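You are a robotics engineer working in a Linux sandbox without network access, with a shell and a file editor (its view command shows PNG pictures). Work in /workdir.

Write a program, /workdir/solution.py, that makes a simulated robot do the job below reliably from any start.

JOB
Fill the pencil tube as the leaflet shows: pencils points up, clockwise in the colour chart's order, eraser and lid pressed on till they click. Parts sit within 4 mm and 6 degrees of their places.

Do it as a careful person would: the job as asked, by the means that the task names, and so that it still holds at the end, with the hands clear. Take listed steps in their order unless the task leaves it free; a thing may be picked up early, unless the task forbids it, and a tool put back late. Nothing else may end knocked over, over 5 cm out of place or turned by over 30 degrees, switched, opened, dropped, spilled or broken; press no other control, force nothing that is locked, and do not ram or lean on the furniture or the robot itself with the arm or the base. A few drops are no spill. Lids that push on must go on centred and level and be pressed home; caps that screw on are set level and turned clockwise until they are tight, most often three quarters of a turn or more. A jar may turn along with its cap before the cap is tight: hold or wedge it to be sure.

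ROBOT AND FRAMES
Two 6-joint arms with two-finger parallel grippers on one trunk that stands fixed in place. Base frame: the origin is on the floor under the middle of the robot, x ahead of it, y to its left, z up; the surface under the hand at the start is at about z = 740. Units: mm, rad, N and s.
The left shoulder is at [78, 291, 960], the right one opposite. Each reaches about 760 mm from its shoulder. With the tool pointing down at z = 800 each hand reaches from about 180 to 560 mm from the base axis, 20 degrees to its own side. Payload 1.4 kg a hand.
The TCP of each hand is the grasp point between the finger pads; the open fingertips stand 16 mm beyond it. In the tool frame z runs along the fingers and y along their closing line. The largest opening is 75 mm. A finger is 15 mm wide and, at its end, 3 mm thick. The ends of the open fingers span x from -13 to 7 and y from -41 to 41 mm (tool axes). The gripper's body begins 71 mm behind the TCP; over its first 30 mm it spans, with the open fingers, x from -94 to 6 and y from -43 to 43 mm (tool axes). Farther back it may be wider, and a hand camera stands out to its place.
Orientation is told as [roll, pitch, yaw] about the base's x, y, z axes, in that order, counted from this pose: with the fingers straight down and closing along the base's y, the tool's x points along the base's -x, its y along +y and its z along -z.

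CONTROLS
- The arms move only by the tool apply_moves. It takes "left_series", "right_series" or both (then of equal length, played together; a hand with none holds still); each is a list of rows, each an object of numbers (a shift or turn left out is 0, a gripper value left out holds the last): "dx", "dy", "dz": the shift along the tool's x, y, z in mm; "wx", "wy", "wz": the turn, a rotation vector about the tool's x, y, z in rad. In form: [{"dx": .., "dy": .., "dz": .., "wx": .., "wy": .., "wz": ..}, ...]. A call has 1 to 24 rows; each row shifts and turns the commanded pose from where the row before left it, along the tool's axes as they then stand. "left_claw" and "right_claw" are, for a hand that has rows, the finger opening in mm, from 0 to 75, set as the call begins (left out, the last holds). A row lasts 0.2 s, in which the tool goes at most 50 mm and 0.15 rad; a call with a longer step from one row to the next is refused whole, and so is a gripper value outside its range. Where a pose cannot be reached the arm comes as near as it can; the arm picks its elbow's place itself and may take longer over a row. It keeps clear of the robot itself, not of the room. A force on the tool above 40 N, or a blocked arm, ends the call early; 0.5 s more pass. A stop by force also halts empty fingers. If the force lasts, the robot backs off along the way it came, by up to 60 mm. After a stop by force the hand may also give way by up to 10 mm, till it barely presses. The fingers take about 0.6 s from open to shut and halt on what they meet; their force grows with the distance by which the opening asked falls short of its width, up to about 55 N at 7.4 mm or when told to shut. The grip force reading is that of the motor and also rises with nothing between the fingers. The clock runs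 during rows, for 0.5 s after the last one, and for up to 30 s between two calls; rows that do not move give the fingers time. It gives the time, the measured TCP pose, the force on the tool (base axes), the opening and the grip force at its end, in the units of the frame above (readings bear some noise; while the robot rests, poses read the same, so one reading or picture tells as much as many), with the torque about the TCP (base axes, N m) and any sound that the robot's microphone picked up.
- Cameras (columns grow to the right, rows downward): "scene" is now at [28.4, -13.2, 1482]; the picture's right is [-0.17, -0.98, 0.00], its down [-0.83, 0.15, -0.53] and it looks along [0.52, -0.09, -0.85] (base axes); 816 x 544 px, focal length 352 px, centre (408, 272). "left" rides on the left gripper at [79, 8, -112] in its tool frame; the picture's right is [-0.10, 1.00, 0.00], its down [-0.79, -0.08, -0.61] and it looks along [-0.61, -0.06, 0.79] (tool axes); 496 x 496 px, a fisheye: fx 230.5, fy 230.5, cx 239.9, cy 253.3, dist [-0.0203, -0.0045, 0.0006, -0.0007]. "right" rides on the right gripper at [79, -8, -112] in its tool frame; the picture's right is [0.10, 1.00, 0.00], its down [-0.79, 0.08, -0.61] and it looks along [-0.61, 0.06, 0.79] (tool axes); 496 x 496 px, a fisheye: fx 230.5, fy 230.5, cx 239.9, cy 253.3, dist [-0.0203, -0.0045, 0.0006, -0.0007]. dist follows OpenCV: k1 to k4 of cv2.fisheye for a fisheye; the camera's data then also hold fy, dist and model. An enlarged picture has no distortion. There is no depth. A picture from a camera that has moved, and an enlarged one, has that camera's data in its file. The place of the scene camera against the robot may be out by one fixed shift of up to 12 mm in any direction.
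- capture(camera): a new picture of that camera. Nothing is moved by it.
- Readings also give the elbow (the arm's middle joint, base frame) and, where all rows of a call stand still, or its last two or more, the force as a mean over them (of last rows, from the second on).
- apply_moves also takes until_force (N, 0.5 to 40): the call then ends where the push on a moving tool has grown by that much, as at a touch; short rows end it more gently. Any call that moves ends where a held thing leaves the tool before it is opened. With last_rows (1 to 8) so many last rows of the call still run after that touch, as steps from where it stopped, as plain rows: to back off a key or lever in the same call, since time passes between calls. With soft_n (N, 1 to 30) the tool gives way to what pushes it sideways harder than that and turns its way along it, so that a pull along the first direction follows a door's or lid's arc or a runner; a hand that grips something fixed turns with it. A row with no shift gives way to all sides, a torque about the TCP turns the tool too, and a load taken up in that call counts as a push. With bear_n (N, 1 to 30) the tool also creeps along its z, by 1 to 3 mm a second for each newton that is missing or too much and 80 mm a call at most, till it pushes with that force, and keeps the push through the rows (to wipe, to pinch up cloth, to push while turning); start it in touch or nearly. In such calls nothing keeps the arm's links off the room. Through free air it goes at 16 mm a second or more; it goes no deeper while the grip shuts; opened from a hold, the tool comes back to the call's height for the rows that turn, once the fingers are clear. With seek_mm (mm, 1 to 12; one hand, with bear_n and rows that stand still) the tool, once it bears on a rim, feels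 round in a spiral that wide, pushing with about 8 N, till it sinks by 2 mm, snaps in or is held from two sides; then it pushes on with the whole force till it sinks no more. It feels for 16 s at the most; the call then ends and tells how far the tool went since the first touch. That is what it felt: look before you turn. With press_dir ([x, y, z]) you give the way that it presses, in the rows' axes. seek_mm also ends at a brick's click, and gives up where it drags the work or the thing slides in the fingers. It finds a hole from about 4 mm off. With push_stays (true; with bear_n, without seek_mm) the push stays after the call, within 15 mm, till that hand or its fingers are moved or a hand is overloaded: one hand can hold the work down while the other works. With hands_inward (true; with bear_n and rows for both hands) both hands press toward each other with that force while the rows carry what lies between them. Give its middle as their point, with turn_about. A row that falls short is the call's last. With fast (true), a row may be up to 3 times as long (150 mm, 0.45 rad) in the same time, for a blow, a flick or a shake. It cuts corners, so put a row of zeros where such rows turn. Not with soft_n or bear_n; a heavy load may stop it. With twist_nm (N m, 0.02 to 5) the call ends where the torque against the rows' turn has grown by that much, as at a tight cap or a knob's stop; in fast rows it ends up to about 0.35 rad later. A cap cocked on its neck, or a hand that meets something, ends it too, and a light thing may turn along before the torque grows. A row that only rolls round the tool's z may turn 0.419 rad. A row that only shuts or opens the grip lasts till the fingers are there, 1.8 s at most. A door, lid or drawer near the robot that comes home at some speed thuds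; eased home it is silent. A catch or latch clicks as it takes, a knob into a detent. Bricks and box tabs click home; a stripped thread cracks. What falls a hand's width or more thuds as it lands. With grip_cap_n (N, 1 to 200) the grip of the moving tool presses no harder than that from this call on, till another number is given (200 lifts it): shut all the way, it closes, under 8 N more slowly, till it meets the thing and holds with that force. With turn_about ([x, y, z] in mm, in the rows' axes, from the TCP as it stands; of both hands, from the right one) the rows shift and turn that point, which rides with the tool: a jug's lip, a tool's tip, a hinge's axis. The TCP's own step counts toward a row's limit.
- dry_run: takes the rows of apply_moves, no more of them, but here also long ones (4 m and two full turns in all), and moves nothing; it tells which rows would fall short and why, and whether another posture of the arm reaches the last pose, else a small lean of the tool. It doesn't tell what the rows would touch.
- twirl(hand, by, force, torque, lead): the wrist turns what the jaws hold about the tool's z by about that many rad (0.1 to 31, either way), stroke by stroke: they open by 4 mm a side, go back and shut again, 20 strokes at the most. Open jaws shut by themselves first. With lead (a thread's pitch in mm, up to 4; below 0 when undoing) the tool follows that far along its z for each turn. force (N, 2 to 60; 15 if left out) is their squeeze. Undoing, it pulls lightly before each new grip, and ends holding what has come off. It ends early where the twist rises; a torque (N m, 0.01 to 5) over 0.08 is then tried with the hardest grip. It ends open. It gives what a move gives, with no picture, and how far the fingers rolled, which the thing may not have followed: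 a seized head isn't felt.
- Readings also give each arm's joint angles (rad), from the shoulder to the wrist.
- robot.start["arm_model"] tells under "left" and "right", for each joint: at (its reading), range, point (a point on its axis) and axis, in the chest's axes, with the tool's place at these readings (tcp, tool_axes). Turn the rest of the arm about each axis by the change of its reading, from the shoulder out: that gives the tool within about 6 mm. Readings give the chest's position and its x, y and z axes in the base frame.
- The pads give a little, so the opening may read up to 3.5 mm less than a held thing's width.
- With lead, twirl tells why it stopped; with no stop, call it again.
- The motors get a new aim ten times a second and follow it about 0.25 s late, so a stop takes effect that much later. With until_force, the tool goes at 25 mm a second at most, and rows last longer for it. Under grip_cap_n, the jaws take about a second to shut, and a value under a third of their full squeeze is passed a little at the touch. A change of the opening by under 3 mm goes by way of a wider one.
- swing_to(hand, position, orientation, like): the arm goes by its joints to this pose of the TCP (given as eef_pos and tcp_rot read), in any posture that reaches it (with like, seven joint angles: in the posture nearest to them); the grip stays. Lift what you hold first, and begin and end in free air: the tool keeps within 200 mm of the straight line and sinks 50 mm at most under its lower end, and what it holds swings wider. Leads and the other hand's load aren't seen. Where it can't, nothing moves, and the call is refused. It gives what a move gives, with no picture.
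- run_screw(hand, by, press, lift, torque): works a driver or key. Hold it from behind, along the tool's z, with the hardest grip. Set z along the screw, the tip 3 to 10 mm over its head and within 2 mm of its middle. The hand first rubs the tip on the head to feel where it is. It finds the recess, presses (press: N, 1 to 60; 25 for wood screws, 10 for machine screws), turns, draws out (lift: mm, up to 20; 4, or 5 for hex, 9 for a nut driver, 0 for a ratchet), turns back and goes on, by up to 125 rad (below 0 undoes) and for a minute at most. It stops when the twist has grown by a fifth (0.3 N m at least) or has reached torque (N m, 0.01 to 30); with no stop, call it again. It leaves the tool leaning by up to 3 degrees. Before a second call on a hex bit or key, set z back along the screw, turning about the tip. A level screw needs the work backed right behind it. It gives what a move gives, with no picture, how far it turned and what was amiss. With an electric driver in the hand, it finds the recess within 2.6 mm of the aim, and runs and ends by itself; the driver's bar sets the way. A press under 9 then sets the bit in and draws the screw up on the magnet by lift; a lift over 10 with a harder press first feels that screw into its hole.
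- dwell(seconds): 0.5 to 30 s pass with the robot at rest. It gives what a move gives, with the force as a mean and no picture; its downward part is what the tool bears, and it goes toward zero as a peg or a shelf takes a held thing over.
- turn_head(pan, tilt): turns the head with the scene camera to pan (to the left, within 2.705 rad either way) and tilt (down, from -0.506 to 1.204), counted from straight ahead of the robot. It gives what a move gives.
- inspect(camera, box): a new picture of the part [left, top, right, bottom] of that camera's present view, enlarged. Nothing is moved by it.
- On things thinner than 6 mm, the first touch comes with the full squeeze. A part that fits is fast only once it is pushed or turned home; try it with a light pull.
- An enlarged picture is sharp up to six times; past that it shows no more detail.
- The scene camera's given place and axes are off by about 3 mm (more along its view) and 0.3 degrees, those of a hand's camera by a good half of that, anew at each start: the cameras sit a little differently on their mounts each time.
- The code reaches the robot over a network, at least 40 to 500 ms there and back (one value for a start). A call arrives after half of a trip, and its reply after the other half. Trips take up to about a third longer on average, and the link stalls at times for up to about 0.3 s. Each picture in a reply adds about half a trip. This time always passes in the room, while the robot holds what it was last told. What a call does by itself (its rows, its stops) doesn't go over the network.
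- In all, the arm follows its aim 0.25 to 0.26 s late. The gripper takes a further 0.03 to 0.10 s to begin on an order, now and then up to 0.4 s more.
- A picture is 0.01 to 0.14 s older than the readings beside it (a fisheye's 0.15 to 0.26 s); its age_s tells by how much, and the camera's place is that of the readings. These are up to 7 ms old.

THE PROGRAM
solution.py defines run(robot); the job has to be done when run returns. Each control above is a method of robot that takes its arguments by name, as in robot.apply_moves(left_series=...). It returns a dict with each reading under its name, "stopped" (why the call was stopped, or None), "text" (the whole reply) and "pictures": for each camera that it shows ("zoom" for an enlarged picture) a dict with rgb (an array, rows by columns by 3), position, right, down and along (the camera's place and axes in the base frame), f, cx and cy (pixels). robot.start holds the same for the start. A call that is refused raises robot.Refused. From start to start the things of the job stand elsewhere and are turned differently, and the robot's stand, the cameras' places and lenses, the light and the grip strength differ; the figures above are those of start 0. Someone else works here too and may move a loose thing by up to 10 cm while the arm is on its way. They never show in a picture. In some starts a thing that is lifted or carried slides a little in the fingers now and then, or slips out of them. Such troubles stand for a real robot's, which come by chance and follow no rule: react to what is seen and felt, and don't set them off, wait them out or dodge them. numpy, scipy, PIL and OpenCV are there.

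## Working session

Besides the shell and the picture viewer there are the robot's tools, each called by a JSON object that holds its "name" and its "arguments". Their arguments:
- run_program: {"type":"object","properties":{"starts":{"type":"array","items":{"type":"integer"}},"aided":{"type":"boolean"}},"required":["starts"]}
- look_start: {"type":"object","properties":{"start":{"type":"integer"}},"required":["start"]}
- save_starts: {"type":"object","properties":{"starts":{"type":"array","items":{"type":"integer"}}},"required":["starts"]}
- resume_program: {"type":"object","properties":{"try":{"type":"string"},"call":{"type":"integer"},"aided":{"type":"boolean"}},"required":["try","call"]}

Start 0 reads:
time: 0.0
left_eef_pos: [295.5, 155.2, 999.6]
left_tcp_rot: [-0.011, 0.0, -0.006]
left_force: [0.2, 0.4, 0.1]
left_ft_torque: [-0.02, -0.03, 0.0]
left_width: 75.1
left_gripper_force: 0.0
left_joint angles: [0.473, 0.161, 0.0, 1.573, 1.403, 1.562, 0.468]
left_elbow: [115.6, 272.5, 1220.5]
right_eef_pos: [308.3, -123.5, 991.4]
right_tcp_rot: [0.013, 0.002, 0.009]
right_force: [0.5, 0.3, 0.6]
right_ft_torque: [0.04, 0.04, -0.02]
right_width: 75.2
right_gripper_force: 0.0
right_joint angles: [0.539, 0.264, 0.0, 1.48, 1.393, 1.56, 0.529]
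right_elbow: [136.1, -254.9, 1212.9]
chest position: [-0.1, 0.0, 960.0]
chest axes: [[1.0, 0.0, 0.0], [0.0, 1.0, 0.0], [0.0, 0.0, 1.0]]
head pan, tilt: [-0.175, 1.009]
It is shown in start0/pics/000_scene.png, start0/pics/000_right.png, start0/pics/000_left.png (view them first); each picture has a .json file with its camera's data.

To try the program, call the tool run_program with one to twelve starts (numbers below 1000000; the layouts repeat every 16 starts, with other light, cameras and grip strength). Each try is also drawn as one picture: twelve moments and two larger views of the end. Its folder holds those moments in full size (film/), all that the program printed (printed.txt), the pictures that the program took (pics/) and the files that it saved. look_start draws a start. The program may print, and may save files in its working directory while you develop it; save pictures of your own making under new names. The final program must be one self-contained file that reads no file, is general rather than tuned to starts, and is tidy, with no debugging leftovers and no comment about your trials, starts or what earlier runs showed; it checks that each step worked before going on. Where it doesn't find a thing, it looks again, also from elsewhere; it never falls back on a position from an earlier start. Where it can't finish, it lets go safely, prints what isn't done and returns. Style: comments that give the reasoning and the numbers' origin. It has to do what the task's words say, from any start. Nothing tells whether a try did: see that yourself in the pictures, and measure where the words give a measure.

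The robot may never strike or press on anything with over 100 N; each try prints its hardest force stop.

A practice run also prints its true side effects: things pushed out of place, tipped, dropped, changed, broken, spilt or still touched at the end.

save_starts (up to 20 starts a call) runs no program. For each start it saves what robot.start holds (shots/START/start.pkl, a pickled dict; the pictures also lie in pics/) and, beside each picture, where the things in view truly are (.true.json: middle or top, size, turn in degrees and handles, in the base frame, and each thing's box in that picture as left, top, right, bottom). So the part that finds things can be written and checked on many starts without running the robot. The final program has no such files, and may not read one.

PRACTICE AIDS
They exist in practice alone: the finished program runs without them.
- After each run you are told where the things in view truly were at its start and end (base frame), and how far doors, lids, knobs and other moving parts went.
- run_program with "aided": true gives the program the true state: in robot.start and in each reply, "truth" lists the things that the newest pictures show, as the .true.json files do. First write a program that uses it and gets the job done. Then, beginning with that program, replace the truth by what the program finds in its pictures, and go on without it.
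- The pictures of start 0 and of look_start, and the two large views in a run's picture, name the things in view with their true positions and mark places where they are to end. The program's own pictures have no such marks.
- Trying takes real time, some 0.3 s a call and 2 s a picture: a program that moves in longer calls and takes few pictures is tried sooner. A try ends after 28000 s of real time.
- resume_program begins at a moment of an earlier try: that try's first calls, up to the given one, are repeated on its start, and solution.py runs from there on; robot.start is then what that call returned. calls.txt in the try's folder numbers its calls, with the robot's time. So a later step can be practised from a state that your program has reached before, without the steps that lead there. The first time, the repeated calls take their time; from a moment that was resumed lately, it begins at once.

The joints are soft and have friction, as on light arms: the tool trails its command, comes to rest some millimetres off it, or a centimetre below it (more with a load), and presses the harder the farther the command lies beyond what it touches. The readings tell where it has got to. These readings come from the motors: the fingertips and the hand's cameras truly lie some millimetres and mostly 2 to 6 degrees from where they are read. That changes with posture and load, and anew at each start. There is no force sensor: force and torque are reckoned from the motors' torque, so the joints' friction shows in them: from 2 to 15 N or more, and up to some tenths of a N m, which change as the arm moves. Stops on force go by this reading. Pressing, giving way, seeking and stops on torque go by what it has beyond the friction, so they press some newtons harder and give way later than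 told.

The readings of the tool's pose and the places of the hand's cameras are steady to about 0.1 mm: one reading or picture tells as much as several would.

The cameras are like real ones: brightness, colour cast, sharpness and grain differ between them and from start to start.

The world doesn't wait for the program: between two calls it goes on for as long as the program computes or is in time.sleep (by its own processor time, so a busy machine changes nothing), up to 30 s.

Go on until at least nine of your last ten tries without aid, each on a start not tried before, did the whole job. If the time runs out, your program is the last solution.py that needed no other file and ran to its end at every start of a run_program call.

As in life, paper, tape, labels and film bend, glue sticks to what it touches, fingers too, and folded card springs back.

```bash
cd /workdir; ls -laR . | head -50; cat start0/pics/*.json; nproc; free -g; python3 -V
```

```text
.:
total 16
drwxr-xr-x  4 agent agent 4096 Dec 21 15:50 .
drwxr-xr-x 22 root  root  4096 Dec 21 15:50 ..
drwxr-xr-x  2 agent agent 4096 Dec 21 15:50 pics
drwxr-xr-x  3 agent agent 4096 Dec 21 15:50 start0

./pics:
total 8
drwxr-xr-x 2 agent agent 4096 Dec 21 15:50 .
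drwxr-xr-x 4 agent agent 4096 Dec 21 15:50 ..

./start0:
total 12
drwxr-xr-x 3 agent agent 4096 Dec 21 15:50 .
drwxr-xr-x 4 agent agent 4096 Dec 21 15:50 ..
drwxr-xr-x 2 agent agent 4096 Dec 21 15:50 pics

./start0/pics:
total 1156
drwxr-xr-x 2 agent agent   4096 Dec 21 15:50 .
drwxr-xr-x 3 agent agent   4096 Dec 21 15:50 ..
-rw-r--r-- 1 agent agent    272 Jan  1  1970 000_left.json
-rw-r--r-- 1 agent agent 289637 Jan  1  1970 000_left.png
-rw-r--r-- 1 agent agent    275 Jan  1  1970 000_right.json
-rw-r--r-- 1 agent agent 294901 Jan  1  1970 000_right.png
-rw-r--r-- 1 agent agent    196 Jan  1  1970 000_scene.json
-rw-r--r-- 1 agent agent 574016 Jan  1  1970 000_scene.png
{"position": [217.1, 164.3, 1112.1], "right": [0.1026, 0.9947, -0.0091], "down": [0.7864, -0.0755, 0.6131], "along": [0.6091, -0.07, -0.79], "f": 230.5, "cx": 239.9, "cy": 253.3, "fy": 230.5, "dist": [-0.0203, -0.0045, 0.0006, -0.0007], "model": "fisheye", "age_s": 0.215}{"position": [229.4, -133.4, 1104.3], "right": [-0.1075, 0.9941, 0.0125], "down": [0.7871, 0.0774, 0.6119], "along": [0.6074, 0.0757, -0.7908], "f": 230.5, "cx": 239.9, "cy": 253.3, "fy": 230.5, "dist": [-0.0203, -0.0045, 0.0006, -0.0007], "model": "fisheye", "age_s": 0.215}{"position": [28.4, -13.2, 1482.0], "right": [-0.1744, -0.9847, 0.0], "down": [-0.8332, 0.1476, -0.5328], "along": [0.5247, -0.0929, -0.8462], "f": 352.4, "cx": 408.0, "cy": 272.0, "age_s": 0.088}2
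               total        used        free      shared  buff/cache   available
Mem:               3           0           3           0           0           3
Swap:              0           0           0
Python 3.13.15
```

View /workdir/start0/pics/000_scene.png

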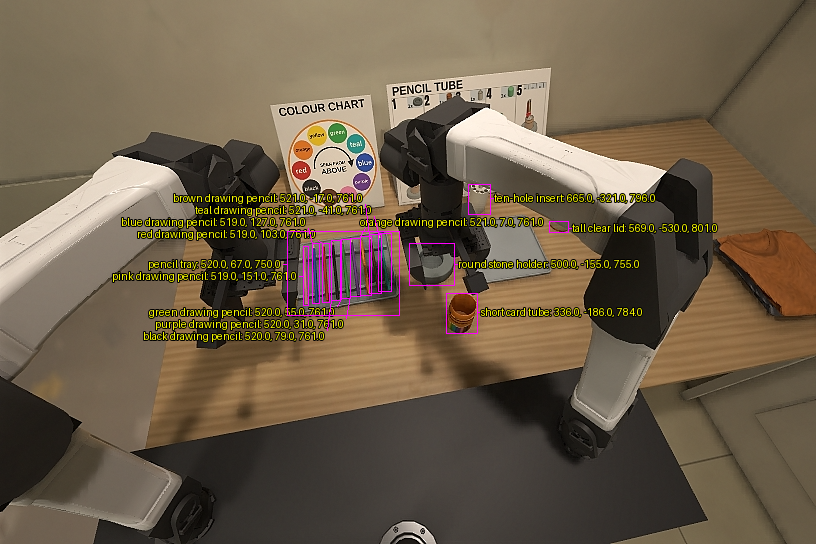

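View /workdir/start0/pics/000_right.png

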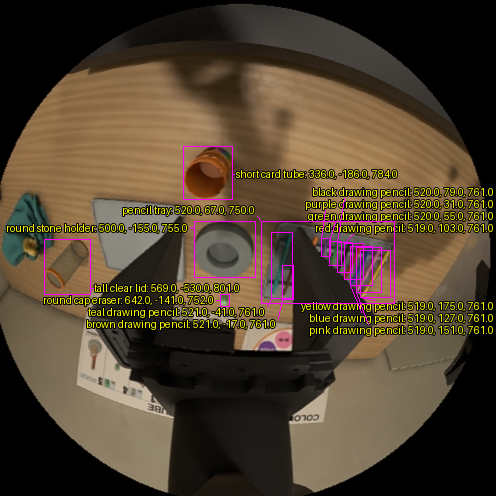

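View /workdir/start0/pics/000_left.png

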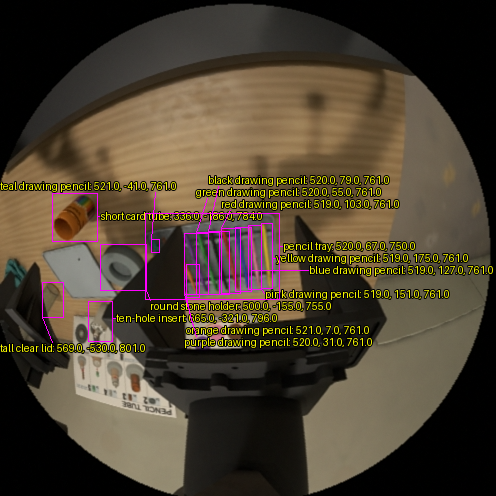

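{"name": "save_starts", "arguments": {"starts": [0,1,2,3,4,5,6,7,8,9,10,11,12,13,14,15]}}

```text
shots/0: start.pkl, pics/000_scene.true.json, pics/000_right.true.json, pics/000_left.true.json
shots/1: start.pkl, pics/000_scene.true.json, pics/000_right.true.json, pics/000_left.true.json
shots/2: start.pkl, pics/000_scene.true.json, pics/000_right.true.json, pics/000_left.true.json
shots/3: start.pkl, pics/000_scene.true.json, pics/000_right.true.json, pics/000_left.true.json
shots/4: start.pkl, pics/000_scene.true.json, pics/000_right.true.json, pics/000_left.true.json
shots/5: start.pkl, pics/000_scene.true.json, pics/000_right.true.json, pics/000_left.true.json
shots/6: start.pkl, pics/000_scene.true.json, pics/000_right.true.json, pics/000_left.true.json
shots/7: start.pkl, pics/000_scene.true.json, pics/000_right.true.json, pics/000_left.true.json
shots/8: start.pkl, pics/000_scene.true.json, pics/000_right.true.json, pics/000_left.true.json
shots/9: start.pkl, pics/000_scene.true.json, pics/000_right.true.json, pics/000_left.true.json
shots/10: start.pkl, pics/000_scene.true.json, pics/000_right.true.json, pics/000_left.true.json
shots/11: start.pkl, pics/000_scene.true.json, pics/000_right.true.json, pics/000_left.true.json
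shots/12: start.pkl, pics/000_scene.true.json, pics/000_right.true.json, pics/000_left.true.json
shots/13: start.pkl, pics/000_scene.true.json, pics/000_right.true.json, pics/000_left.true.json
shots/14: start.pkl, pics/000_scene.true.json, pics/000_right.true.json, pics/000_left.true.json
shots/15: start.pkl, pics/000_scene.true.json, pics/000_right.true.json, pics/000_left.true.json
```

```bash
cd /workdir; ls -R shots/0; cat shots/0/pics/000_scene.true.json; echo; cat shots/0/pics/000_right.true.json; echo; python3 -c "
import pickle,numpy as np
d=pickle.load(open('shots/0/start.pkl','rb'))
for k,v in d.items():
    if k=='pictures':
        for c,p in v.items(): print(c,{a:(b if a!='rgb' else b.shape) for a,b in p.items()})
    else: print(k,':',v)
"; pip list 2>/dev/null
```

```text
shots/0:
pics
start.pkl

shots/0/pics:
000_left.json
000_left.png
000_left.true.json
000_right.json
000_right.png
000_right.true.json
000_scene.json
000_scene.png
000_scene.true.json
{"time_s": 0.0, "things": [{"name": "round stone holder", "centre": [500.0, -155.0, 755.0], "size": [116.0, 116.0, 30.0], "yaw": -93.0, "tilt": 0, "foot_top_z": [740.0, 770.0], "box": [409, 243, 454, 285]}, {"name": "short card tube", "centre": [336.0, -186.0, 784.0], "size": [57.0, 57.0, 88.0], "yaw": -6.0, "tilt": 0, "foot_top_z": [740.0, 828.0], "box": [446, 293, 477, 333]}, {"name": "ten-hole insert", "centre": [665.0, -321.0, 796.0], "size": [50.0, 50.0, 112.0], "yaw": 175.0, "tilt": 0, "foot_top_z": [740.0, 852.0], "box": [468, 184, 490, 214]}, {"name": "red drawing pencil", "centre": [519.0, 103.0, 761.0], "size": [8.0, 7.0, 175.0], "yaw": -89.0, "tilt": 90, "foot_top_z": [758.0, 765.0], "box": [322, 243, 329, 302]}, {"name": "orange drawing pencil", "centre": [521.0, 7.0, 761.0], "size": [8.0, 7.0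, 175.0], "yaw": -89.0, "tilt": 90, "foot_top_z": [758.0, 765.0], "box": [360, 236, 371, 295]}, {"name": "yellow drawing pencil", "centre": [519.0, 175.0, 761.0], "size": [8.0, 7.0, 175.0], "yaw": -89.0, "tilt": 90, "foot_top_z": [758.0, 765.0]}, {"name": "green drawing pencil", "centre": [520.0, 55.0, 761.0], "size": [8.0, 7.0, 175.0], "yaw": -89.0, "tilt": 90, "foot_top_z": [758.0, 765.0], "box": [341, 239, 350, 298]}, {"name": "teal drawing pencil", "centre": [521.0, -41.0, 761.0], "size": [8.0, 7.0, 175.0], "yaw": -89.0, "tilt": 90, "foot_top_z": [758.0, 765.0], "box": [378, 233, 391, 291]}, {"name": "blue drawing pencil", "centre": [519.0, 127.0, 761.0], "size": [8.0, 7.0, 175.0], "yaw": -89.0, "tilt": 90, "foot_top_z": [758.0, 765.0], "box": [312, 243, 319, 303]}, {"name": "purple drawing pencil", "centre": [520.0, 31.0, 761.0], "size": [8.0, 7.0, 175.0], "yaw": -89.0, "tilt": 90, "foot_top_z": [758.0, 765.0], "box": [350, 238, 360, 296]}, {"name": "pink drawing pencil", "centre": [519.0, 151.0, 761.0], "size": [8.0, 7.0, 175.0], "yaw": -89.0, "tilt": 90, "foot_top_z": [758.0, 765.0], "box": [303, 246, 308, 305]}, {"name": "brown drawing pencil", "centre": [521.0, -17.0, 761.0], "size": [8.0, 7.0, 175.0], "yaw": -89.0, "tilt": 90, "foot_top_z": [758.0, 765.0], "box": [369, 234, 381, 293]}, {"name": "black drawing pencil", "centre": [520.0, 79.0, 761.0], "size": [8.0, 7.0, 175.0], "yaw": -89.0, "tilt": 90, "foot_top_z": [758.0, 765.0], "box": [331, 240, 340, 300]}, {"name": "round cap eraser", "centre": [642.0, -141.0, 752.0], "size": [17.0, 17.0, 24.0], "yaw": 79.0, "tilt": 0, "foot_top_z": [740.0, 764.0]}, {"name": "tall clear lid", "centre": [569.0, -530.0, 801.0], "size": [59.0, 59.0, 122.0], "yaw": -104.0, "tilt": 0, "foot_top_z": [740.0, 862.0], "box": [549, 221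, 568, 232]}, {"name": "pencil tray", "centre": [520.0, 67.0, 750.0], "size": [260.0, 200.0, 21.0], "yaw": -89.0, "tilt": 0, "foot_top_z": [740.0, 761.0], "box": [287, 231, 399, 315]}]}
{"time_s": 0.0, "things": [{"name": "round stone holder", "centre": [500.0, -155.0, 755.0], "size": [116.0, 116.0, 30.0], "yaw": -93.0, "tilt": 0, "foot_top_z": [740.0, 770.0], "box": [194, 221, 255, 277]}, {"name": "short card tube", "centre": [336.0, -186.0, 784.0], "size": [57.0, 57.0, 88.0], "yaw": -6.0, "tilt": 0, "foot_top_z": [740.0, 828.0], "box": [183, 146, 232, 199]}, {"name": "ten-hole insert", "centre": [665.0, -321.0, 796.0], "size": [50.0, 50.0, 112.0], "yaw": 175.0, "tilt": 0, "foot_top_z": [740.0, 852.0]}, {"name": "red drawing pencil", "centre": [519.0, 103.0, 761.0], "size": [8.0, 7.0, 175.0], "yaw": -89.0, "tilt": 90, "foot_top_z": [758.0, 765.0], "box": [344, 243, 363, 279]}, {"name": "orange drawing pencil", "centre": [521.0, 7.0, 761.0], "size": [8.0, 7.0, 175.0], "yaw": -89.0, "tilt": 90, "foot_top_z": [758.0, 765.0]}, {"name": "yellow drawing pencil", "centre": [519.0, 175.0, 761.0], "size": [8.0, 7.0, 175.0], "yaw": -89.0, "tilt": 90, "foot_top_z": [758.0, 765.0], "box": [360, 250, 390, 297]}, {"name": "green drawing pencil", "centre": [520.0, 55.0, 761.0], "size": [8.0, 7.0, 175.0], "yaw": -89.0, "tilt": 90, "foot_top_z": [758.0, 765.0], "box": [329, 241, 341, 265]}, {"name": "teal drawing pencil", "centre": [521.0, -41.0, 761.0], "size": [8.0, 7.0, 175.0], "yaw": -89.0, "tilt": 90, "foot_top_z": [758.0, 765.0], "box": [271, 232, 292, 298]}, {"name": "blue drawing pencil", "centre": [519.0, 127.0, 761.0], "size": [8.0, 7.0, 175.0], "yaw": -89.0, "tilt": 90, "foot_top_z": [758.0, 765.0], "box": [350, 246, 372, 285]}, {"name": "purple drawing pencil", "centre": [520.0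, 31.0, 761.0], "size": [8.0, 7.0, 175.0], "yaw": -89.0, "tilt": 90, "foot_top_z": [758.0, 765.0], "box": [321, 238, 330, 256]}, {"name": "pink drawing pencil", "centre": [519.0, 151.0, 761.0], "size": [8.0, 7.0, 175.0], "yaw": -89.0, "tilt": 90, "foot_top_z": [758.0, 765.0], "box": [356, 247, 381, 292]}, {"name": "brown drawing pencil", "centre": [521.0, -17.0, 761.0], "size": [8.0, 7.0, 175.0], "yaw": -89.0, "tilt": 90, "foot_top_z": [758.0, 765.0], "box": [282, 265, 293, 299]}, {"name": "black drawing pencil", "centre": [520.0, 79.0, 761.0], "size": [8.0, 7.0, 175.0], "yaw": -89.0, "tilt": 90, "foot_top_z": [758.0, 765.0], "box": [337, 242, 352, 272]}, {"name": "round cap eraser", "centre": [642.0, -141.0, 752.0], "size": [17.0, 17.0, 24.0], "yaw": 79.0, "tilt": 0, "foot_top_z": [740.0, 764.0], "box": [220, 294, 229, 306]}, {"name": "tall clear lid", "centre": [569.0, -530.0, 801.0], "size": [59.0, 59.0, 122.0], "yaw": -104.0, "tilt": 0, "foot_top_z": [740.0, 862.0], "box": [44, 239, 90, 294]}, {"name": "pencil tray", "centre": [520.0, 67.0, 750.0], "size": [260.0, 200.0, 21.0], "yaw": -89.0, "tilt": 0, "foot_top_z": [740.0, 761.0], "box": [261, 221, 394, 303]}]}
stopped : None
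text : time: 0.0
left_eef_pos: [295.5, 155.2, 999.6]
left_tcp_rot: [-0.011, 0.0, -0.006]
left_force: [0.2, 0.4, 0.1]
left_ft_torque: [-0.02, -0.03, 0.0]
left_width: 75.1
left_gripper_force: 0.0
left_joint angles: [0.473, 0.161, 0.0, 1.573, 1.403, 1.562, 0.468]
left_elbow: [115.6, 272.5, 1220.5]
right_eef_pos: [308.3, -123.5, 991.4]
right_tcp_rot: [0.013, 0.002, 0.009]
right_force: [0.5, 0.3, 0.6]
right_ft_torque: [0.04, 0.04, -0.02]
right_width: 75.2
right_gripper_force: 0.0
right_joint angles: [0.539, 0.264, 0.0, 1.48, 1.393, 1.56, 0.529]
right_elbow: [136.1, -254.9, 1212.9]
chest position: [-0.1, 0.0, 960.0]
chest axes: [[1.0, 0.0, 0.0], [0.0, 1.0, 0.0], [0.0, 0.0, 1.0]]
head pan, tilt: [-0.175, 1.009]
time : 0.0
left_eef_pos : [295.5, 155.2, 999.6]
left_tcp_rot : [-0.011, 0.0, -0.006]
left_force : [0.2, 0.4, 0.1]
left_ft_torque : [-0.02, -0.03, 0.0]
left_width : 75.1
left_gripper_force : 0.0
left_joint angles : [0.473, 0.161, 0.0, 1.573, 1.403, 1.562, 0.468]
left_elbow : [115.6, 272.5, 1220.5]
right_eef_pos : [308.3, -123.5, 991.4]
right_tcp_rot : [0.013, 0.002, 0.009]
right_force : [0.5, 0.3, 0.6]
right_ft_torque : [0.04, 0.04, -0.02]
right_width : 75.2
right_gripper_force : 0.0
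right_joint angles : [0.539, 0.264, 0.0, 1.48, 1.393, 1.56, 0.529]
right_elbow : [136.1, -254.9, 1212.9]
chest position : [-0.1, 0.0, 960.0]
chest axes : [[1.0, 0.0, 0.0], [0.0, 1.0, 0.0], [0.0, 0.0, 1.0]]
head pan, tilt : [-0.175, 1.009]
scene {'position': array([  28.4,  -13.2, 1482. ]), 'right': array([-0.1744, -0.9847,  0.    ]), 'down': array([-0.8332,  0.1476, -0.5328]), 'along': array([ 0.5247, -0.0929, -0.8462]), 'f': 352.4, 'cx': 408.0, 'cy': 272.0, 'age_s': 0.088, 'rgb': (544, 816, 3)}
right {'position': array([ 229.4, -133.4, 1104.3]), 'right': array([-0.1075,  0.9941,  0.0125]), 'down': array([0.7871, 0.0774, 0.6119]), 'along': array([ 0.6074,  0.0757, -0.7908]), 'f': 230.5, 'cx': 239.9, 'cy': 253.3, 'fy': 230.5, 'dist': array([-0.0203, -0.0045,  0.0006, -0.0007]), 'model': 'fisheye', 'age_s': 0.215, 'rgb': (496, 496, 3)}
left {'position': array([ 217.1,  164.3, 1112.1]), 'right': array([ 0.1026,  0.9947, -0.0091]), 'down': array([ 0.7864, -0.0755,  0.6131]), 'along': array([ 0.6091, -0.07  , -0.79  ]), 'f': 230.5, 'cx': 239.9, 'cy': 253.3, 'fy': 230.5, 'dist': array([-0.0203, -0.0045,  0.0006, -0.0007]), 'model': 'fisheye', 'age_s': 0.215, 'rgb': (496, 496, 3)}
arm_model : {'left': {'at': [0.47368, 0.16127, 0.0, 1.57202, 1.40394, 1.56137, 0.46827], 'range': [[-2.58309, 3.01942], [-1.53589, 2.05949], [0.0, 0.0], [0.03491, 3.05433], [-1.53589, 1.53589], [0.03491, 3.10669], [-2.05949, 2.05949]], 'point': [[60.0, 300.0, -40.9], [77.8, 290.9, 0.0], [77.8, 290.9, 0.0], [115.5, 271.5, 260.6], [339.3, 156.8, 280.2], [374.7, 138.6, 206.3], [339.6, 156.3, 170.9]], 'axis': [[0.0, 0.0, -1.0], [0.4562, 0.8899, 0.0], [0.0, 0.0, 0.0], [0.4562, 0.8899, 0.0], [0.4562, 0.8899, 0.0], [0.8899, -0.4562, 0.0045], [0.0003, 0.0104, 0.9999]], 'slides': [False, False, False, False, False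, False, False], 'tcp': [295.5, 155.2, 39.9], 'tool_axes': [[-1.0, 0.0055, 0.0003], [0.0055, 0.9999, -0.0104], [-0.0003, -0.0104, -0.9999]]}, 'right': {'at': [0.53878, 0.26442, 0.0, 1.47986, 1.39347, 1.5598, 0.52936], 'range': [[-2.58309, 3.01942], [-1.53589, 2.05949], [0.0, 0.0], [0.03491, 3.05433], [-1.53589, 1.53589], [0.03491, 3.10669], [-2.05949, 2.05949]], 'point': [[60.0, -300.0, -40.9], [77.2, -289.7, 0.0], [77.2, -289.7, 0.0], [136.4, -254.3, 254.8], [352.4, -125.2, 271.6], [386.6, -104.8, 197.8], [352.6, -124.7, 162.3]], 'axis': [[0.0, 0.0, 1.0], [-0.5131, 0.8583, 0.0], [0.0, 0.0, 0.0], [-0.5131, 0.8583, 0.0], [-0.5131, 0.8583, 0.0], [-0.8583, -0.5131, -0.0038], [-0.0023, 0.0113, -0.9999]], 'slides': [False, False, False, False, False, False, False], 'tcp': [308.3, -123.6, 31.4], 'tool_axes': [[-1.0, -0.0094, 0.0022], [-0.0094, 0.9999, 0.0114], [-0.0023, 0.0113, -0.9999]]}}
```

```bash
cd /workdir; python3 -c "
import json,glob
for s in range(16):
    t=json.load(open(f'shots/{s}/pics/000_scene.true.json'))['things']
    print('--- start',s)
    pens=[]
    for x in t:
        if 'drawing' in x['name']: pens.append((x['centre'][1],x['name'].split()[0],x['yaw'],x['size'],x['centre'],x['tilt']))
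        else: print('  ',x['name'],x['centre'],x['size'],x['yaw'],x['tilt'],x['foot_top_z'])
    pens.sort()
    print('  ',[(p[1],p[2]) for p in pens], pens[0][3:],pens[-1][3:])
"; python3 -c "
import cv2,scipy,numpy,PIL;print(cv2.__version__,scipy.__version__,numpy.__version__,PIL.__version__)
import matplotlib"; python3 -m pip list 2>/dev/null
```

```text
--- start 0
   round stone holder [500.0, -155.0, 755.0] [116.0, 116.0, 30.0] -93.0 0 [740.0, 770.0]
   short card tube [336.0, -186.0, 784.0] [57.0, 57.0, 88.0] -6.0 0 [740.0, 828.0]
   ten-hole insert [665.0, -321.0, 796.0] [50.0, 50.0, 112.0] 175.0 0 [740.0, 852.0]
   round cap eraser [642.0, -141.0, 752.0] [17.0, 17.0, 24.0] 79.0 0 [740.0, 764.0]
   tall clear lid [569.0, -530.0, 801.0] [59.0, 59.0, 122.0] -104.0 0 [740.0, 862.0]
   pencil tray [520.0, 67.0, 750.0] [260.0, 200.0, 21.0] -89.0 0 [740.0, 761.0]
   [('teal', -89.0), ('brown', -89.0), ('orange', -89.0), ('purple', -89.0), ('green', -89.0), ('black', -89.0), ('red', -89.0), ('blue', -89.0), ('pink', -89.0), ('yellow', -89.0)] ([8.0, 7.0, 175.0], [521.0, -41.0, 761.0], 90) ([8.0, 7.0, 175.0], [519.0, 175.0, 761.0], 90)
--- start 1
   round stone holder [533.0, -146.0, 755.0] [116.0, 116.0, 30.0] -92.0 0 [740.0, 770.0]
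   short card tube [654.0, -231.0, 784.0] [57.0, 57.0, 88.0] -140.0 0 [740.0, 828.0]
   ten-hole insert [370.0, -213.0, 796.0] [50.0, 50.0, 112.0] 157.0 0 [740.0, 852.0]
   round cap eraser [615.0, -499.0, 752.0] [17.0, 17.0, 24.0] -48.0 0 [740.0, 764.0]
   tall clear lid [660.0, -364.0, 801.0] [59.0, 59.0, 122.0] -88.0 0 [740.0, 862.0]
   tube tray [515.0, -340.0, 747.0] [210.0, 190.0, 14.0] -90.0 0 [740.0, 754.0]
   [('teal', -90.0), ('brown', -90.0), ('orange', -90.0), ('purple', -90.0), ('green', -90.0), ('black', -90.0), ('red', -90.0), ('blue', -90.0), ('pink', -90.0), ('yellow', -90.0)] ([8.0, 7.0, 175.0], [520.0, -43.0, 761.0], 90) ([8.0, 7.0, 175.0], [520.0, 173.0, 761.0], 90)
--- start 2
   round stone holder [459.0, -99.0, 755.0] [116.0, 116.0, 30.0] 98.0 0 [740.0, 770.0]
   short card tube [550.0, -284.0, 790.0] [57.0, 57.0, 88.0] 104.0 0 [746.0, 834.0]
   ten-hole insert [378.0, -262.0, 796.0] [50.0, 50.0, 112.0] 13.0 0 [740.0, 852.0]
   round cap eraser [649.0, -183.0, 752.0] [17.0, 17.0, 24.0] 30.0 0 [740.0, 764.0]
   tall clear lid [422.0, -488.0, 801.0] [59.0, 59.0, 122.0] -89.0 0 [740.0, 862.0]
   pencil tray [520.0, 115.0, 750.0] [260.0, 200.0, 21.0] -90.0 0 [740.0, 761.0]
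   [('teal', -90.0), ('brown', -90.0), ('orange', -90.0), ('purple', -90.0), ('green', -90.0), ('black', -90.0), ('red', -90.0), ('blue', -90.0), ('pink', -90.0), ('yellow', -90.0)] ([8.0, 7.0, 175.0], [520.0, 7.0, 761.0], 90) ([8.0, 7.0, 175.0], [520.0, 223.0, 761.0], 90)
--- start 3
   round stone holder [505.0, -155.0, 755.0] [116.0, 116.0, 30.0] -87.0 0 [740.0, 770.0]
   short card tube [514.0, -407.0, 790.0] [57.0, 57.0, 88.0] -50.0 0 [746.0, 834.0]
   ten-hole insert [393.0, -124.0, 796.0] [50.0, 50.0, 112.0] -9.0 0 [740.0, 852.0]
   round cap eraser [673.0, -240.0, 752.0] [17.0, 17.0, 24.0] -68.0 0 [740.0, 764.0]
   tall clear lid [650.0, -318.0, 801.0] [59.0, 59.0, 122.0] -161.0 0 [740.0, 862.0]
   tube tray [515.0, -340.0, 747.0] [210.0, 190.0, 14.0] -90.0 0 [740.0, 754.0]
   [('teal', -90.0), ('brown', -90.0), ('orange', -90.0), ('purple', -90.0), ('green', -90.0), ('black', -90.0), ('red', -90.0), ('blue', -90.0), ('pink', -90.0), ('yellow', -90.0)] ([8.0, 7.0, 175.0], [520.0, -43.0, 761.0], 90) ([8.0, 7.0, 175.0], [520.0, 173.0, 761.0], 90)
--- start 4
   round stone holder [515.0, -50.0, 755.0] [116.0, 116.0, 30.0] -90.0 0 [740.0, 770.0]
   short card tube [551.0, -214.0, 790.0] [57.0, 57.0, 88.0] 44.0 0 [746.0, 834.0]
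   ten-hole insert [484.0, -303.0, 802.0] [50.0, 50.0, 112.0] -153.0 0 [746.0, 858.0]
   round cap eraser [419.0, -77.0, 752.0] [17.0, 17.0, 24.0] 163.0 0 [740.0, 764.0]
   tall clear lid [652.0, -217.0, 801.0] [59.0, 59.0, 122.0] -168.0 0 [740.0, 862.0]
   pencil tray [524.0, 161.0, 750.0] [260.0, 200.0, 21.0] -94.0 0 [740.0, 761.0]
   [('teal', -94.0), ('brown', -94.0), ('orange', -94.0), ('purple', -94.0), ('green', -94.0), ('black', -94.0), ('red', -94.0), ('blue', -94.0), ('pink', -94.0), ('yellow', -94.0)] ([8.0, 7.0, 175.0], [516.0, 53.0, 761.0], 90) ([8.0, 7.0, 175.0], [531.0, 268.0, 761.0], 90)
--- start 5
   round stone holder [375.0, -151.0, 755.0] [116.0, 116.0, 30.0] 81.0 0 [740.0, 770.0]
   short card tube [606.0, -151.0, 784.0] [57.0, 57.0, 88.0] -153.0 0 [740.0, 828.0]
   ten-hole insert [350.0, -323.0, 796.0] [50.0, 50.0, 112.0] -129.0 0 [740.0, 852.0]
   round cap eraser [570.0, -552.0, 752.0] [17.0, 17.0, 24.0] 126.0 0 [740.0, 764.0]
   tall clear lid [652.0, -503.0, 801.0] [59.0, 59.0, 122.0] -59.0 0 [740.0, 862.0]
   pencil tray [520.0, 65.0, 750.0] [260.0, 200.0, 21.0] -90.0 0 [740.0, 761.0]
   [('teal', -90.0), ('brown', -90.0), ('orange', -90.0), ('purple', -90.0), ('green', -90.0), ('black', -90.0), ('red', -90.0), ('blue', -90.0), ('pink', -90.0), ('yellow', -90.0)] ([8.0, 7.0, 175.0], [520.0, -43.0, 761.0], 90) ([8.0, 7.0, 175.0], [520.0, 173.0, 761.0], 90)
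--- start 6
   round stone holder [503.0, -148.0, 755.0] [116.0, 116.0, 30.0] -88.0 0 [740.0, 770.0]
   short card tube [637.0, -201.0, 784.0] [57.0, 57.0, 88.0] 144.0 0 [740.0, 828.0]
   ten-hole insert [650.0, -385.0, 796.0] [50.0, 50.0, 112.0] 148.0 0 [740.0, 852.0]
   round cap eraser [493.0, -423.0, 758.0] [17.0, 17.0, 24.0] -108.0 0 [746.0, 770.0]
   tall clear lid [485.0, -294.0, 807.0] [59.0, 59.0, 122.0] 88.0 0 [746.0, 868.0]
   tube tray [515.0, -340.0, 747.0] [210.0, 190.0, 14.0] -90.0 0 [740.0, 754.0]
   [('teal', -90.0), ('brown', -90.0), ('orange', -90.0), ('purple', -90.0), ('green', -90.0), ('black', -90.0), ('red', -90.0), ('blue', -90.0), ('pink', -90.0), ('yellow', -90.0)] ([8.0, 7.0, 175.0], [520.0, -43.0, 761.0], 90) ([8.0, 7.0, 175.0], [520.0, 173.0, 761.0], 90)
--- start 7
   round stone holder [557.0, -253.0, 755.0] [116.0, 116.0, 30.0] -84.0 0 [740.0, 770.0]
   short card tube [642.0, -437.0, 784.0] [57.0, 57.0, 88.0] 66.0 0 [740.0, 828.0]
   ten-hole insert [621.0, -634.0, 796.0] [50.0, 50.0, 112.0] -110.0 0 [740.0, 852.0]
   round cap eraser [553.0, -516.0, 758.0] [17.0, 17.0, 24.0] -28.0 0 [746.0, 770.0]
   tall clear lid [366.0, -352.0, 801.0] [59.0, 59.0, 122.0] -145.0 0 [740.0, 862.0]
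   pencil tray [520.0, -39.0, 750.0] [260.0, 200.0, 21.0] -90.0 0 [740.0, 761.0]
   [('teal', -90.0), ('brown', -90.0), ('orange', -90.0), ('purple', -90.0), ('green', -90.0), ('black', -90.0), ('red', -90.0), ('blue', -90.0), ('pink', -90.0), ('yellow', -90.0)] ([8.0, 7.0, 175.0], [519.0, -147.0, 761.0], 90) ([8.0, 7.0, 175.0], [520.0, 69.0, 761.0], 90)
--- start 8
   round stone holder [525.0, -153.0, 755.0] [116.0, 116.0, 30.0] -93.0 0 [740.0, 770.0]
   short card tube [569.0, -305.0, 790.0] [57.0, 57.0, 88.0] -108.0 0 [746.0, 834.0]
   ten-hole insert [358.0, -390.0, 796.0] [50.0, 50.0, 112.0] -7.0 0 [740.0, 852.0]
   round cap eraser [625.0, -531.0, 752.0] [17.0, 17.0, 24.0] 32.0 0 [740.0, 764.0]
   tall clear lid [401.0, -142.0, 801.0] [59.0, 59.0, 122.0] -31.0 0 [740.0, 862.0]
   tube tray [515.0, -340.0, 747.0] [210.0, 190.0, 14.0] -90.0 0 [740.0, 754.0]
   [('teal', -85.0), ('brown', -85.0), ('orange', -85.0), ('purple', -85.0), ('green', -85.0), ('black', -85.0), ('red', -85.0), ('blue', -85.0), ('pink', -85.0), ('yellow', -85.0)] ([8.0, 7.0, 175.0], [545.0, -40.0, 761.0], 90) ([8.0, 7.0, 175.0], [525.0, 175.0, 761.0], 90)
--- start 9
   round stone holder [631.0, 131.0, 755.0] [116.0, 116.0, 30.0] 139.0 0 [740.0, 770.0]
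   short card tube [392.0, 103.0, 784.0] [57.0, 57.0, 88.0] 44.0 0 [740.0, 828.0]
   ten-hole insert [704.0, -21.0, 802.0] [50.0, 50.0, 112.0] 179.0 0 [746.0, 858.0]
   round cap eraser [632.0, -125.0, 752.0] [17.0, 17.0, 24.0] -163.0 0 [740.0, 764.0]
   tall clear lid [566.0, -28.0, 801.0] [59.0, 59.0, 122.0] -57.0 0 [740.0, 862.0]
   pencil tray [463.0, 272.0, 750.0] [260.0, 200.0, 21.0] -45.0 0 [740.0, 761.0]
   [('teal', -45.0), ('brown', -45.0), ('orange', -45.0), ('purple', -45.0), ('green', -45.0), ('black', -45.0), ('red', -45.0), ('blue', -45.0), ('pink', -45.0), ('yellow', -45.0)] ([8.0, 7.0, 175.0], [539.0, 195.0, 761.0], 90) ([8.0, 7.0, 175.0], [387.0, 348.0, 761.0], 90)
--- start 10
   round stone holder [525.0, -152.0, 755.0] [116.0, 116.0, 30.0] -86.0 0 [740.0, 770.0]
   short card tube [384.0, -123.0, 784.0] [57.0, 57.0, 88.0] -180.0 0 [740.0, 828.0]
   ten-hole insert [525.0, -390.0, 802.0] [50.0, 50.0, 112.0] -107.0 0 [746.0, 858.0]
   round cap eraser [440.0, -369.0, 758.0] [17.0, 17.0, 24.0] -158.0 0 [746.0, 770.0]
   tall clear lid [645.0, -165.0, 801.0] [59.0, 59.0, 122.0] 12.0 0 [740.0, 862.0]
   tube tray [514.0, -348.0, 747.0] [210.0, 190.0, 14.0] -94.0 0 [740.0, 754.0]
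   [('teal', -90.0), ('brown', -90.0), ('orange', -90.0), ('purple', -90.0), ('green', -90.0), ('black', -90.0), ('red', -90.0), ('blue', -90.0), ('pink', -90.0), ('yellow', -90.0)] ([8.0, 7.0, 175.0], [528.0, -45.0, 761.0], 90) ([8.0, 7.0, 175.0], [528.0, 171.0, 761.0], 90)
--- start 11
   round stone holder [516.0, -101.0, 755.0] [116.0, 116.0, 30.0] 92.0 0 [740.0, 770.0]
   short card tube [534.0, -219.0, 790.0] [57.0, 57.0, 88.0] 43.0 0 [746.0, 834.0]
   ten-hole insert [370.0, -318.0, 796.0] [50.0, 50.0, 112.0] 13.0 0 [740.0, 852.0]
   round cap eraser [603.0, -162.0, 752.0] [17.0, 17.0, 24.0] -163.0 0 [740.0, 764.0]
   tall clear lid [640.0, -312.0, 801.0] [59.0, 59.0, 122.0] -114.0 0 [740.0, 862.0]
   tube tray [515.0, -290.0, 747.0] [210.0, 190.0, 14.0] -90.0 0 [740.0, 754.0]
   [('teal', -82.0), ('brown', -82.0), ('orange', -82.0), ('purple', -82.0), ('green', -82.0), ('black', -82.0), ('red', -82.0), ('blue', -82.0), ('pink', -82.0), ('yellow', -82.0)] ([8.0, 7.0, 175.0], [558.0, 12.0, 761.0], 90) ([8.0, 7.0, 175.0], [527.0, 226.0, 761.0], 90)
--- start 12
   round stone holder [500.0, -150.0, 755.0] [116.0, 116.0, 30.0] -80.0 0 [740.0, 770.0]
   short card tube [323.0, -425.0, 784.0] [57.0, 57.0, 88.0] -16.0 0 [740.0, 828.0]
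   ten-hole insert [308.0, -122.0, 796.0] [50.0, 50.0, 112.0] 134.0 0 [740.0, 852.0]
   round cap eraser [535.0, -499.0, 752.0] [17.0, 17.0, 24.0] 116.0 0 [740.0, 764.0]
   tall clear lid [478.0, -325.0, 807.0] [59.0, 59.0, 122.0] -6.0 0 [746.0, 868.0]
   pencil tray [520.0, 65.0, 750.0] [260.0, 200.0, 21.0] -90.0 0 [740.0, 761.0]
   [('teal', -90.0), ('brown', -90.0), ('orange', -90.0), ('purple', -90.0), ('green', -90.0), ('black', -90.0), ('red', -90.0), ('blue', -90.0), ('pink', -90.0), ('yellow', -90.0)] ([8.0, 7.0, 175.0], [520.0, -43.0, 761.0], 90) ([8.0, 7.0, 175.0], [520.0, 173.0, 761.0], 90)
--- start 13
   round stone holder [627.0, -152.0, 755.0] [116.0, 116.0, 30.0] 5.0 0 [740.0, 770.0]
   short card tube [519.0, -206.0, 784.0] [57.0, 57.0, 88.0] -5.0 0 [740.0, 828.0]
   ten-hole insert [345.0, -509.0, 796.0] [50.0, 50.0, 112.0] -69.0 0 [740.0, 852.0]
   round cap eraser [510.0, -147.0, 752.0] [17.0, 17.0, 24.0] -128.0 0 [740.0, 764.0]
   tall clear lid [532.0, -371.0, 807.0] [59.0, 59.0, 122.0] -32.0 0 [746.0, 868.0]
   tube tray [516.0, -340.0, 747.0] [210.0, 190.0, 14.0] -90.0 0 [740.0, 754.0]
   [('teal', -90.0), ('brown', -90.0), ('orange', -90.0), ('purple', -90.0), ('green', -90.0), ('black', -90.0), ('red', -90.0), ('blue', -90.0), ('pink', -90.0), ('yellow', -90.0)] ([8.0, 7.0, 175.0], [520.0, -43.0, 761.0], 90) ([8.0, 7.0, 175.0], [520.0, 173.0, 761.0], 90)
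--- start 14
   round stone holder [557.0, -150.0, 755.0] [116.0, 116.0, 30.0] -83.0 0 [740.0, 770.0]
   short card tube [320.0, -299.0, 784.0] [57.0, 57.0, 88.0] 123.0 0 [740.0, 828.0]
   ten-hole insert [600.0, -533.0, 796.0] [50.0, 50.0, 112.0] 19.0 0 [740.0, 852.0]
   round cap eraser [400.0, -125.0, 752.0] [17.0, 17.0, 24.0] -104.0 0 [740.0, 764.0]
   tall clear lid [456.0, -390.0, 807.0] [59.0, 59.0, 122.0] -99.0 0 [746.0, 868.0]
   pencil tray [520.0, 65.0, 750.0] [260.0, 200.0, 21.0] -90.0 0 [740.0, 761.0]
   [('teal', -90.0), ('brown', -90.0), ('orange', -90.0), ('purple', -90.0), ('green', -90.0), ('black', -90.0), ('red', -90.0), ('blue', -90.0), ('pink', -90.0), ('yellow', -90.0)] ([8.0, 7.0, 175.0], [520.0, -43.0, 761.0], 90) ([8.0, 7.0, 175.0], [520.0, 173.0, 761.0], 90)
--- start 15
   round stone holder [505.0, -148.0, 755.0] [116.0, 116.0, 30.0] -90.0 0 [740.0, 770.0]
   short card tube [315.0, -288.0, 784.0] [57.0, 57.0, 88.0] -63.0 0 [740.0, 828.0]
   ten-hole insert [507.0, -340.0, 802.0] [50.0, 50.0, 112.0] -171.0 0 [746.0, 858.0]
   round cap eraser [411.0, -411.0, 752.0] [17.0, 17.0, 24.0] -47.0 0 [740.0, 764.0]
   tall clear lid [645.0, -267.0, 801.0] [59.0, 59.0, 122.0] 102.0 0 [740.0, 862.0]
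   tube tray [515.0, -340.0, 747.0] [210.0, 190.0, 14.0] -90.0 0 [740.0, 754.0]
   [('teal', -95.0), ('brown', -95.0), ('orange', -95.0), ('purple', -95.0), ('green', -95.0), ('black', -95.0), ('red', -95.0), ('blue', -95.0), ('pink', -95.0), ('yellow', -95.0)] ([8.0, 7.0, 175.0], [531.0, -43.0, 761.0], 90) ([8.0, 7.0, 175.0], [551.0, 172.0, 761.0], 90)
4.12.0 1.16.1 2.3.5 12.3.0Traceback (most recent call last):
  File "<string>", line 3, in <module>
    import matplotlib
ModuleNotFoundError: No module named 'matplotlib'
```

```bash
cd /workdir; mkdir -p v; python3 -c "
import pickle,numpy as np,cv2
for b in range(4):
    ims=[]
    for s in range(b*4,b*4+4):
        d=pickle.load(open(f'shots/{s}/start.pkl','rb'))
        im=d['pictures']['scene']['rgb'].copy()
        cv2.putText(im,str(s),(10,30),0,1,(255,255,0),2)
        ims.append(im)
    m=np.vstack([np.hstack(ims[:2]),np.hstack(ims[2:])])
    cv2.imwrite(f'v/m{b}.jpg',m[:,:,::-1])
"
```

```text
(no output)
```

View /workdir/v/m0.jpg

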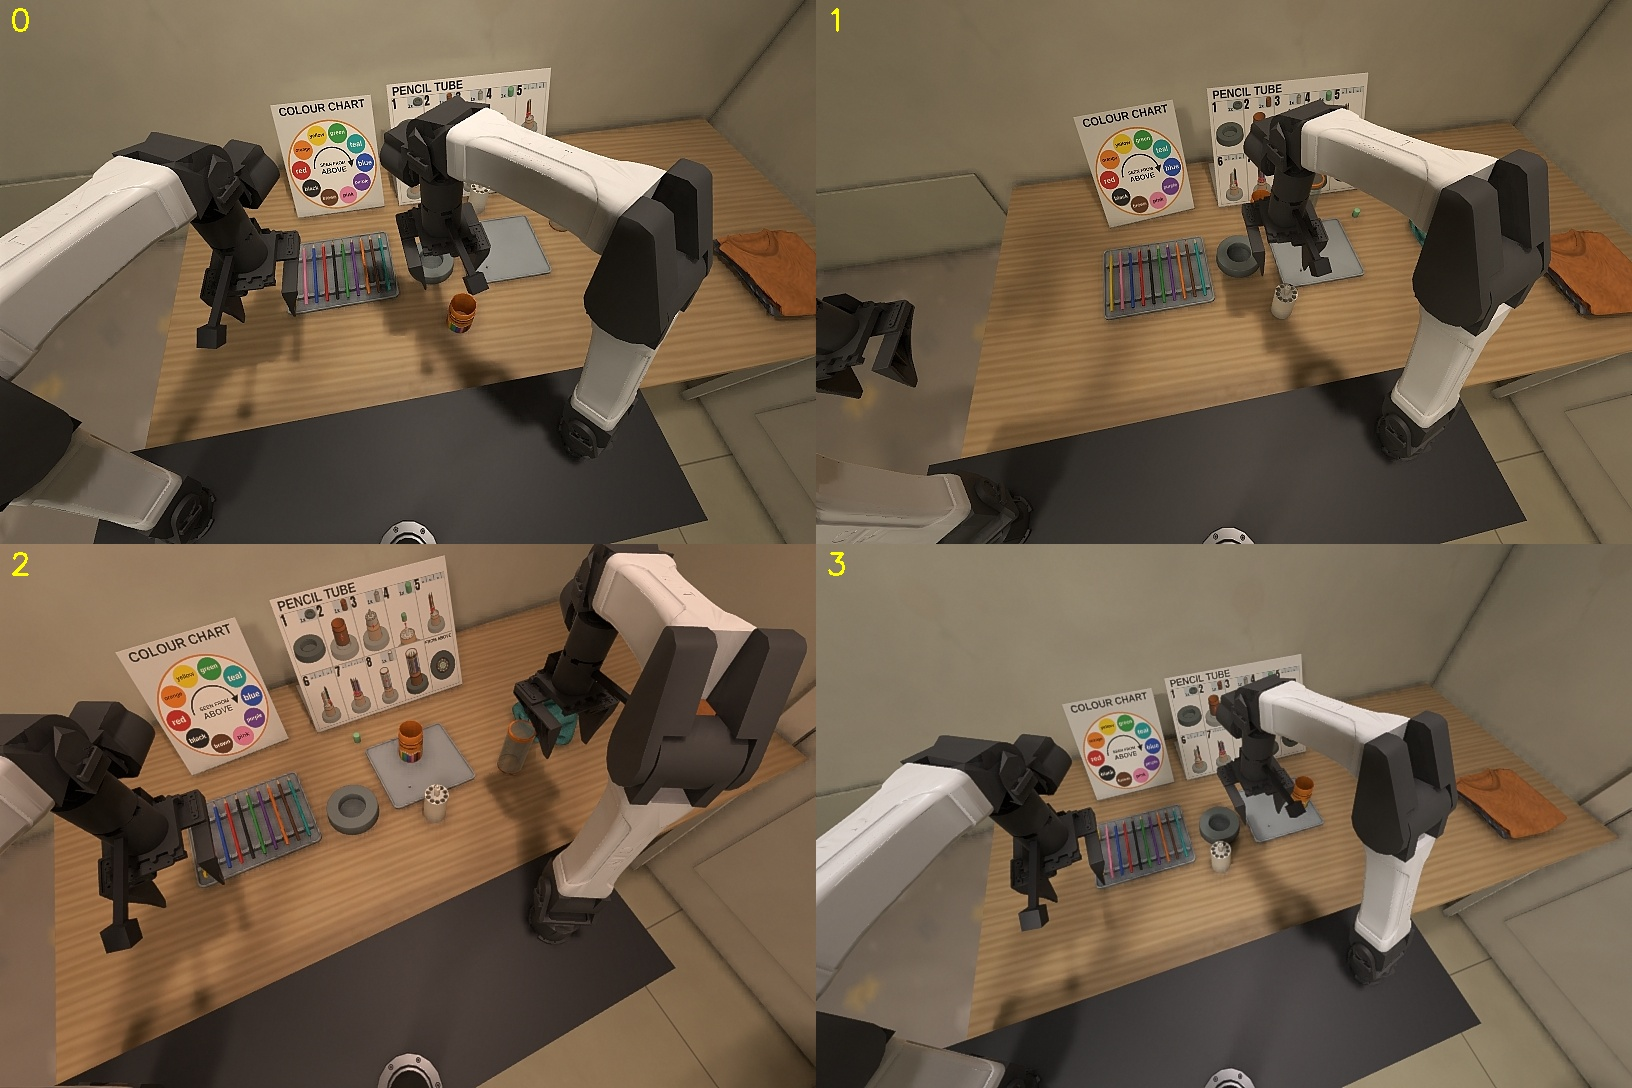

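View /workdir/v/m2.jpg

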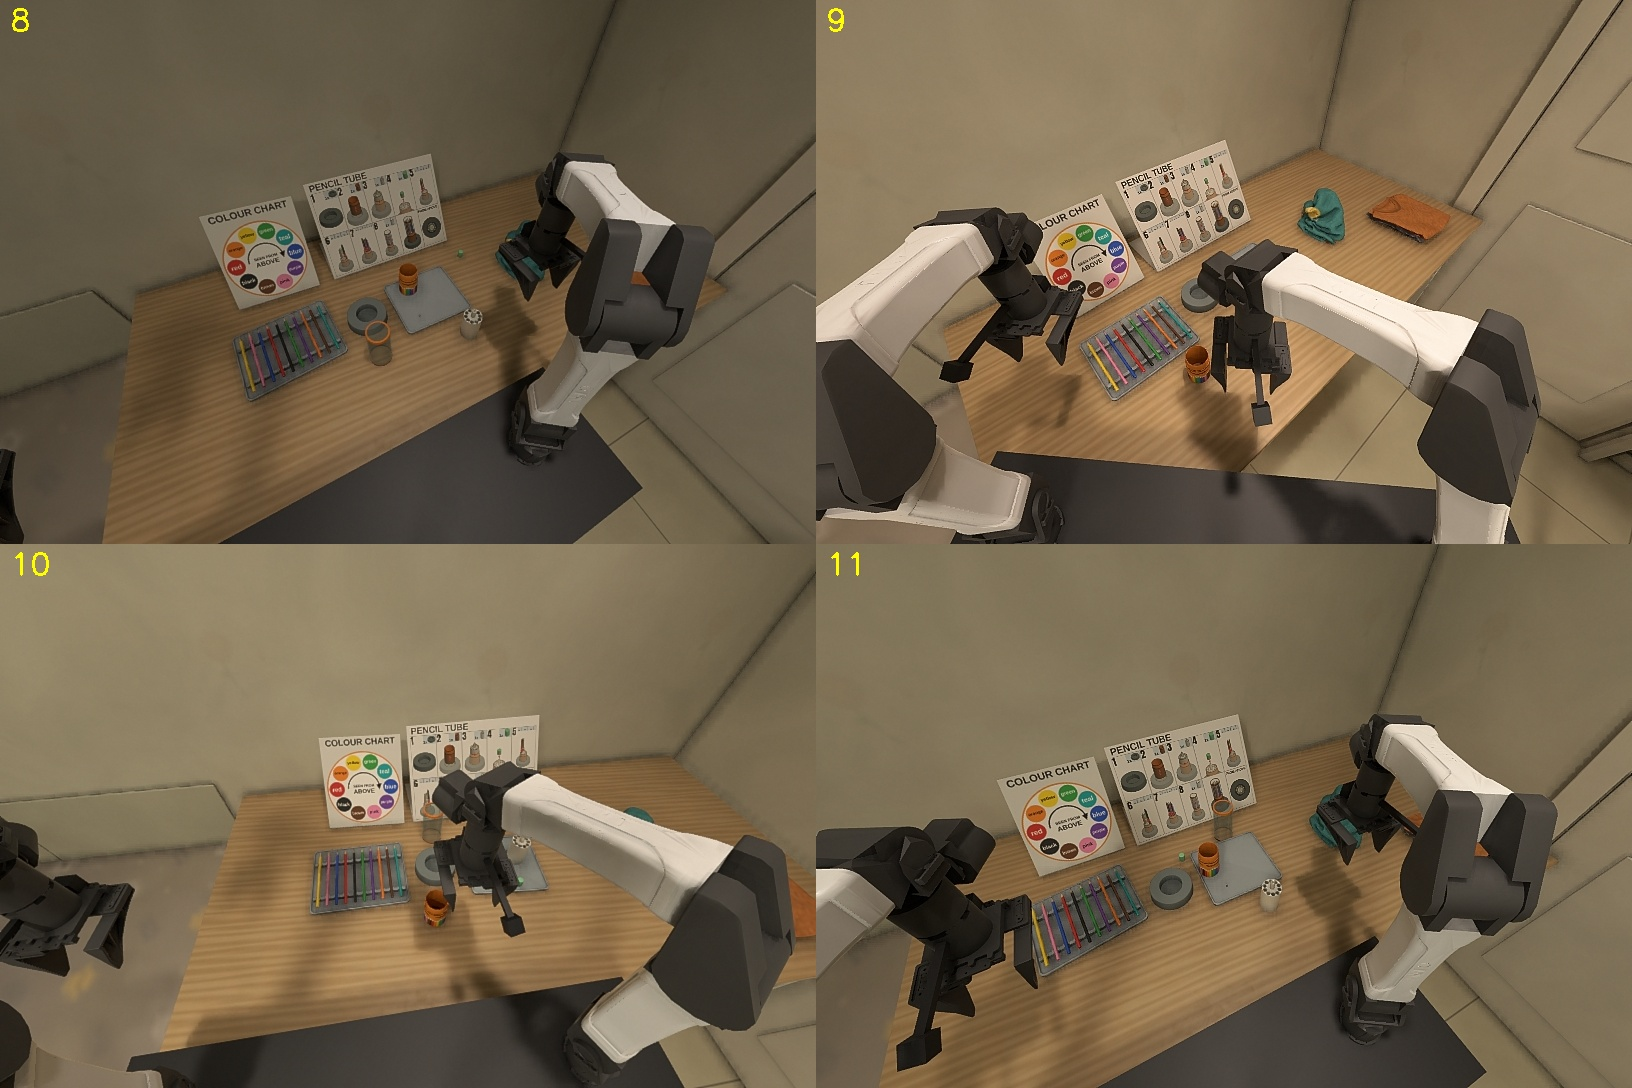

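```bash
cd /workdir; cat > solution.py <<'E'
import numpy as np
from PIL import Image
def run(robot):
    boxes={'leafA':[265,10,385,110],'leafB':[350,5,470,105],'leafC':[280,95,400,195],'leafD':[360,75,480,175],'chart':[110,70,300,235],
     'tray':[185,220,330,350],'holder':[320,225,390,295],'tube':[380,165,445,230],'insert':[405,230,465,290],'lid':[485,165,545,240],'eraser':[340,180,375,210]}
    for k,b in boxes.items():
        r=robot.inspect(camera='scene',box=b)
        p=r['pictures']['zoom']
        print(k,r['text'],{a:(v if a!='rgb' else v.shape) for a,v in p.items()})
        Image.fromarray(p['rgb']).save(k+'.png')
E
```

```text
(no output)
```

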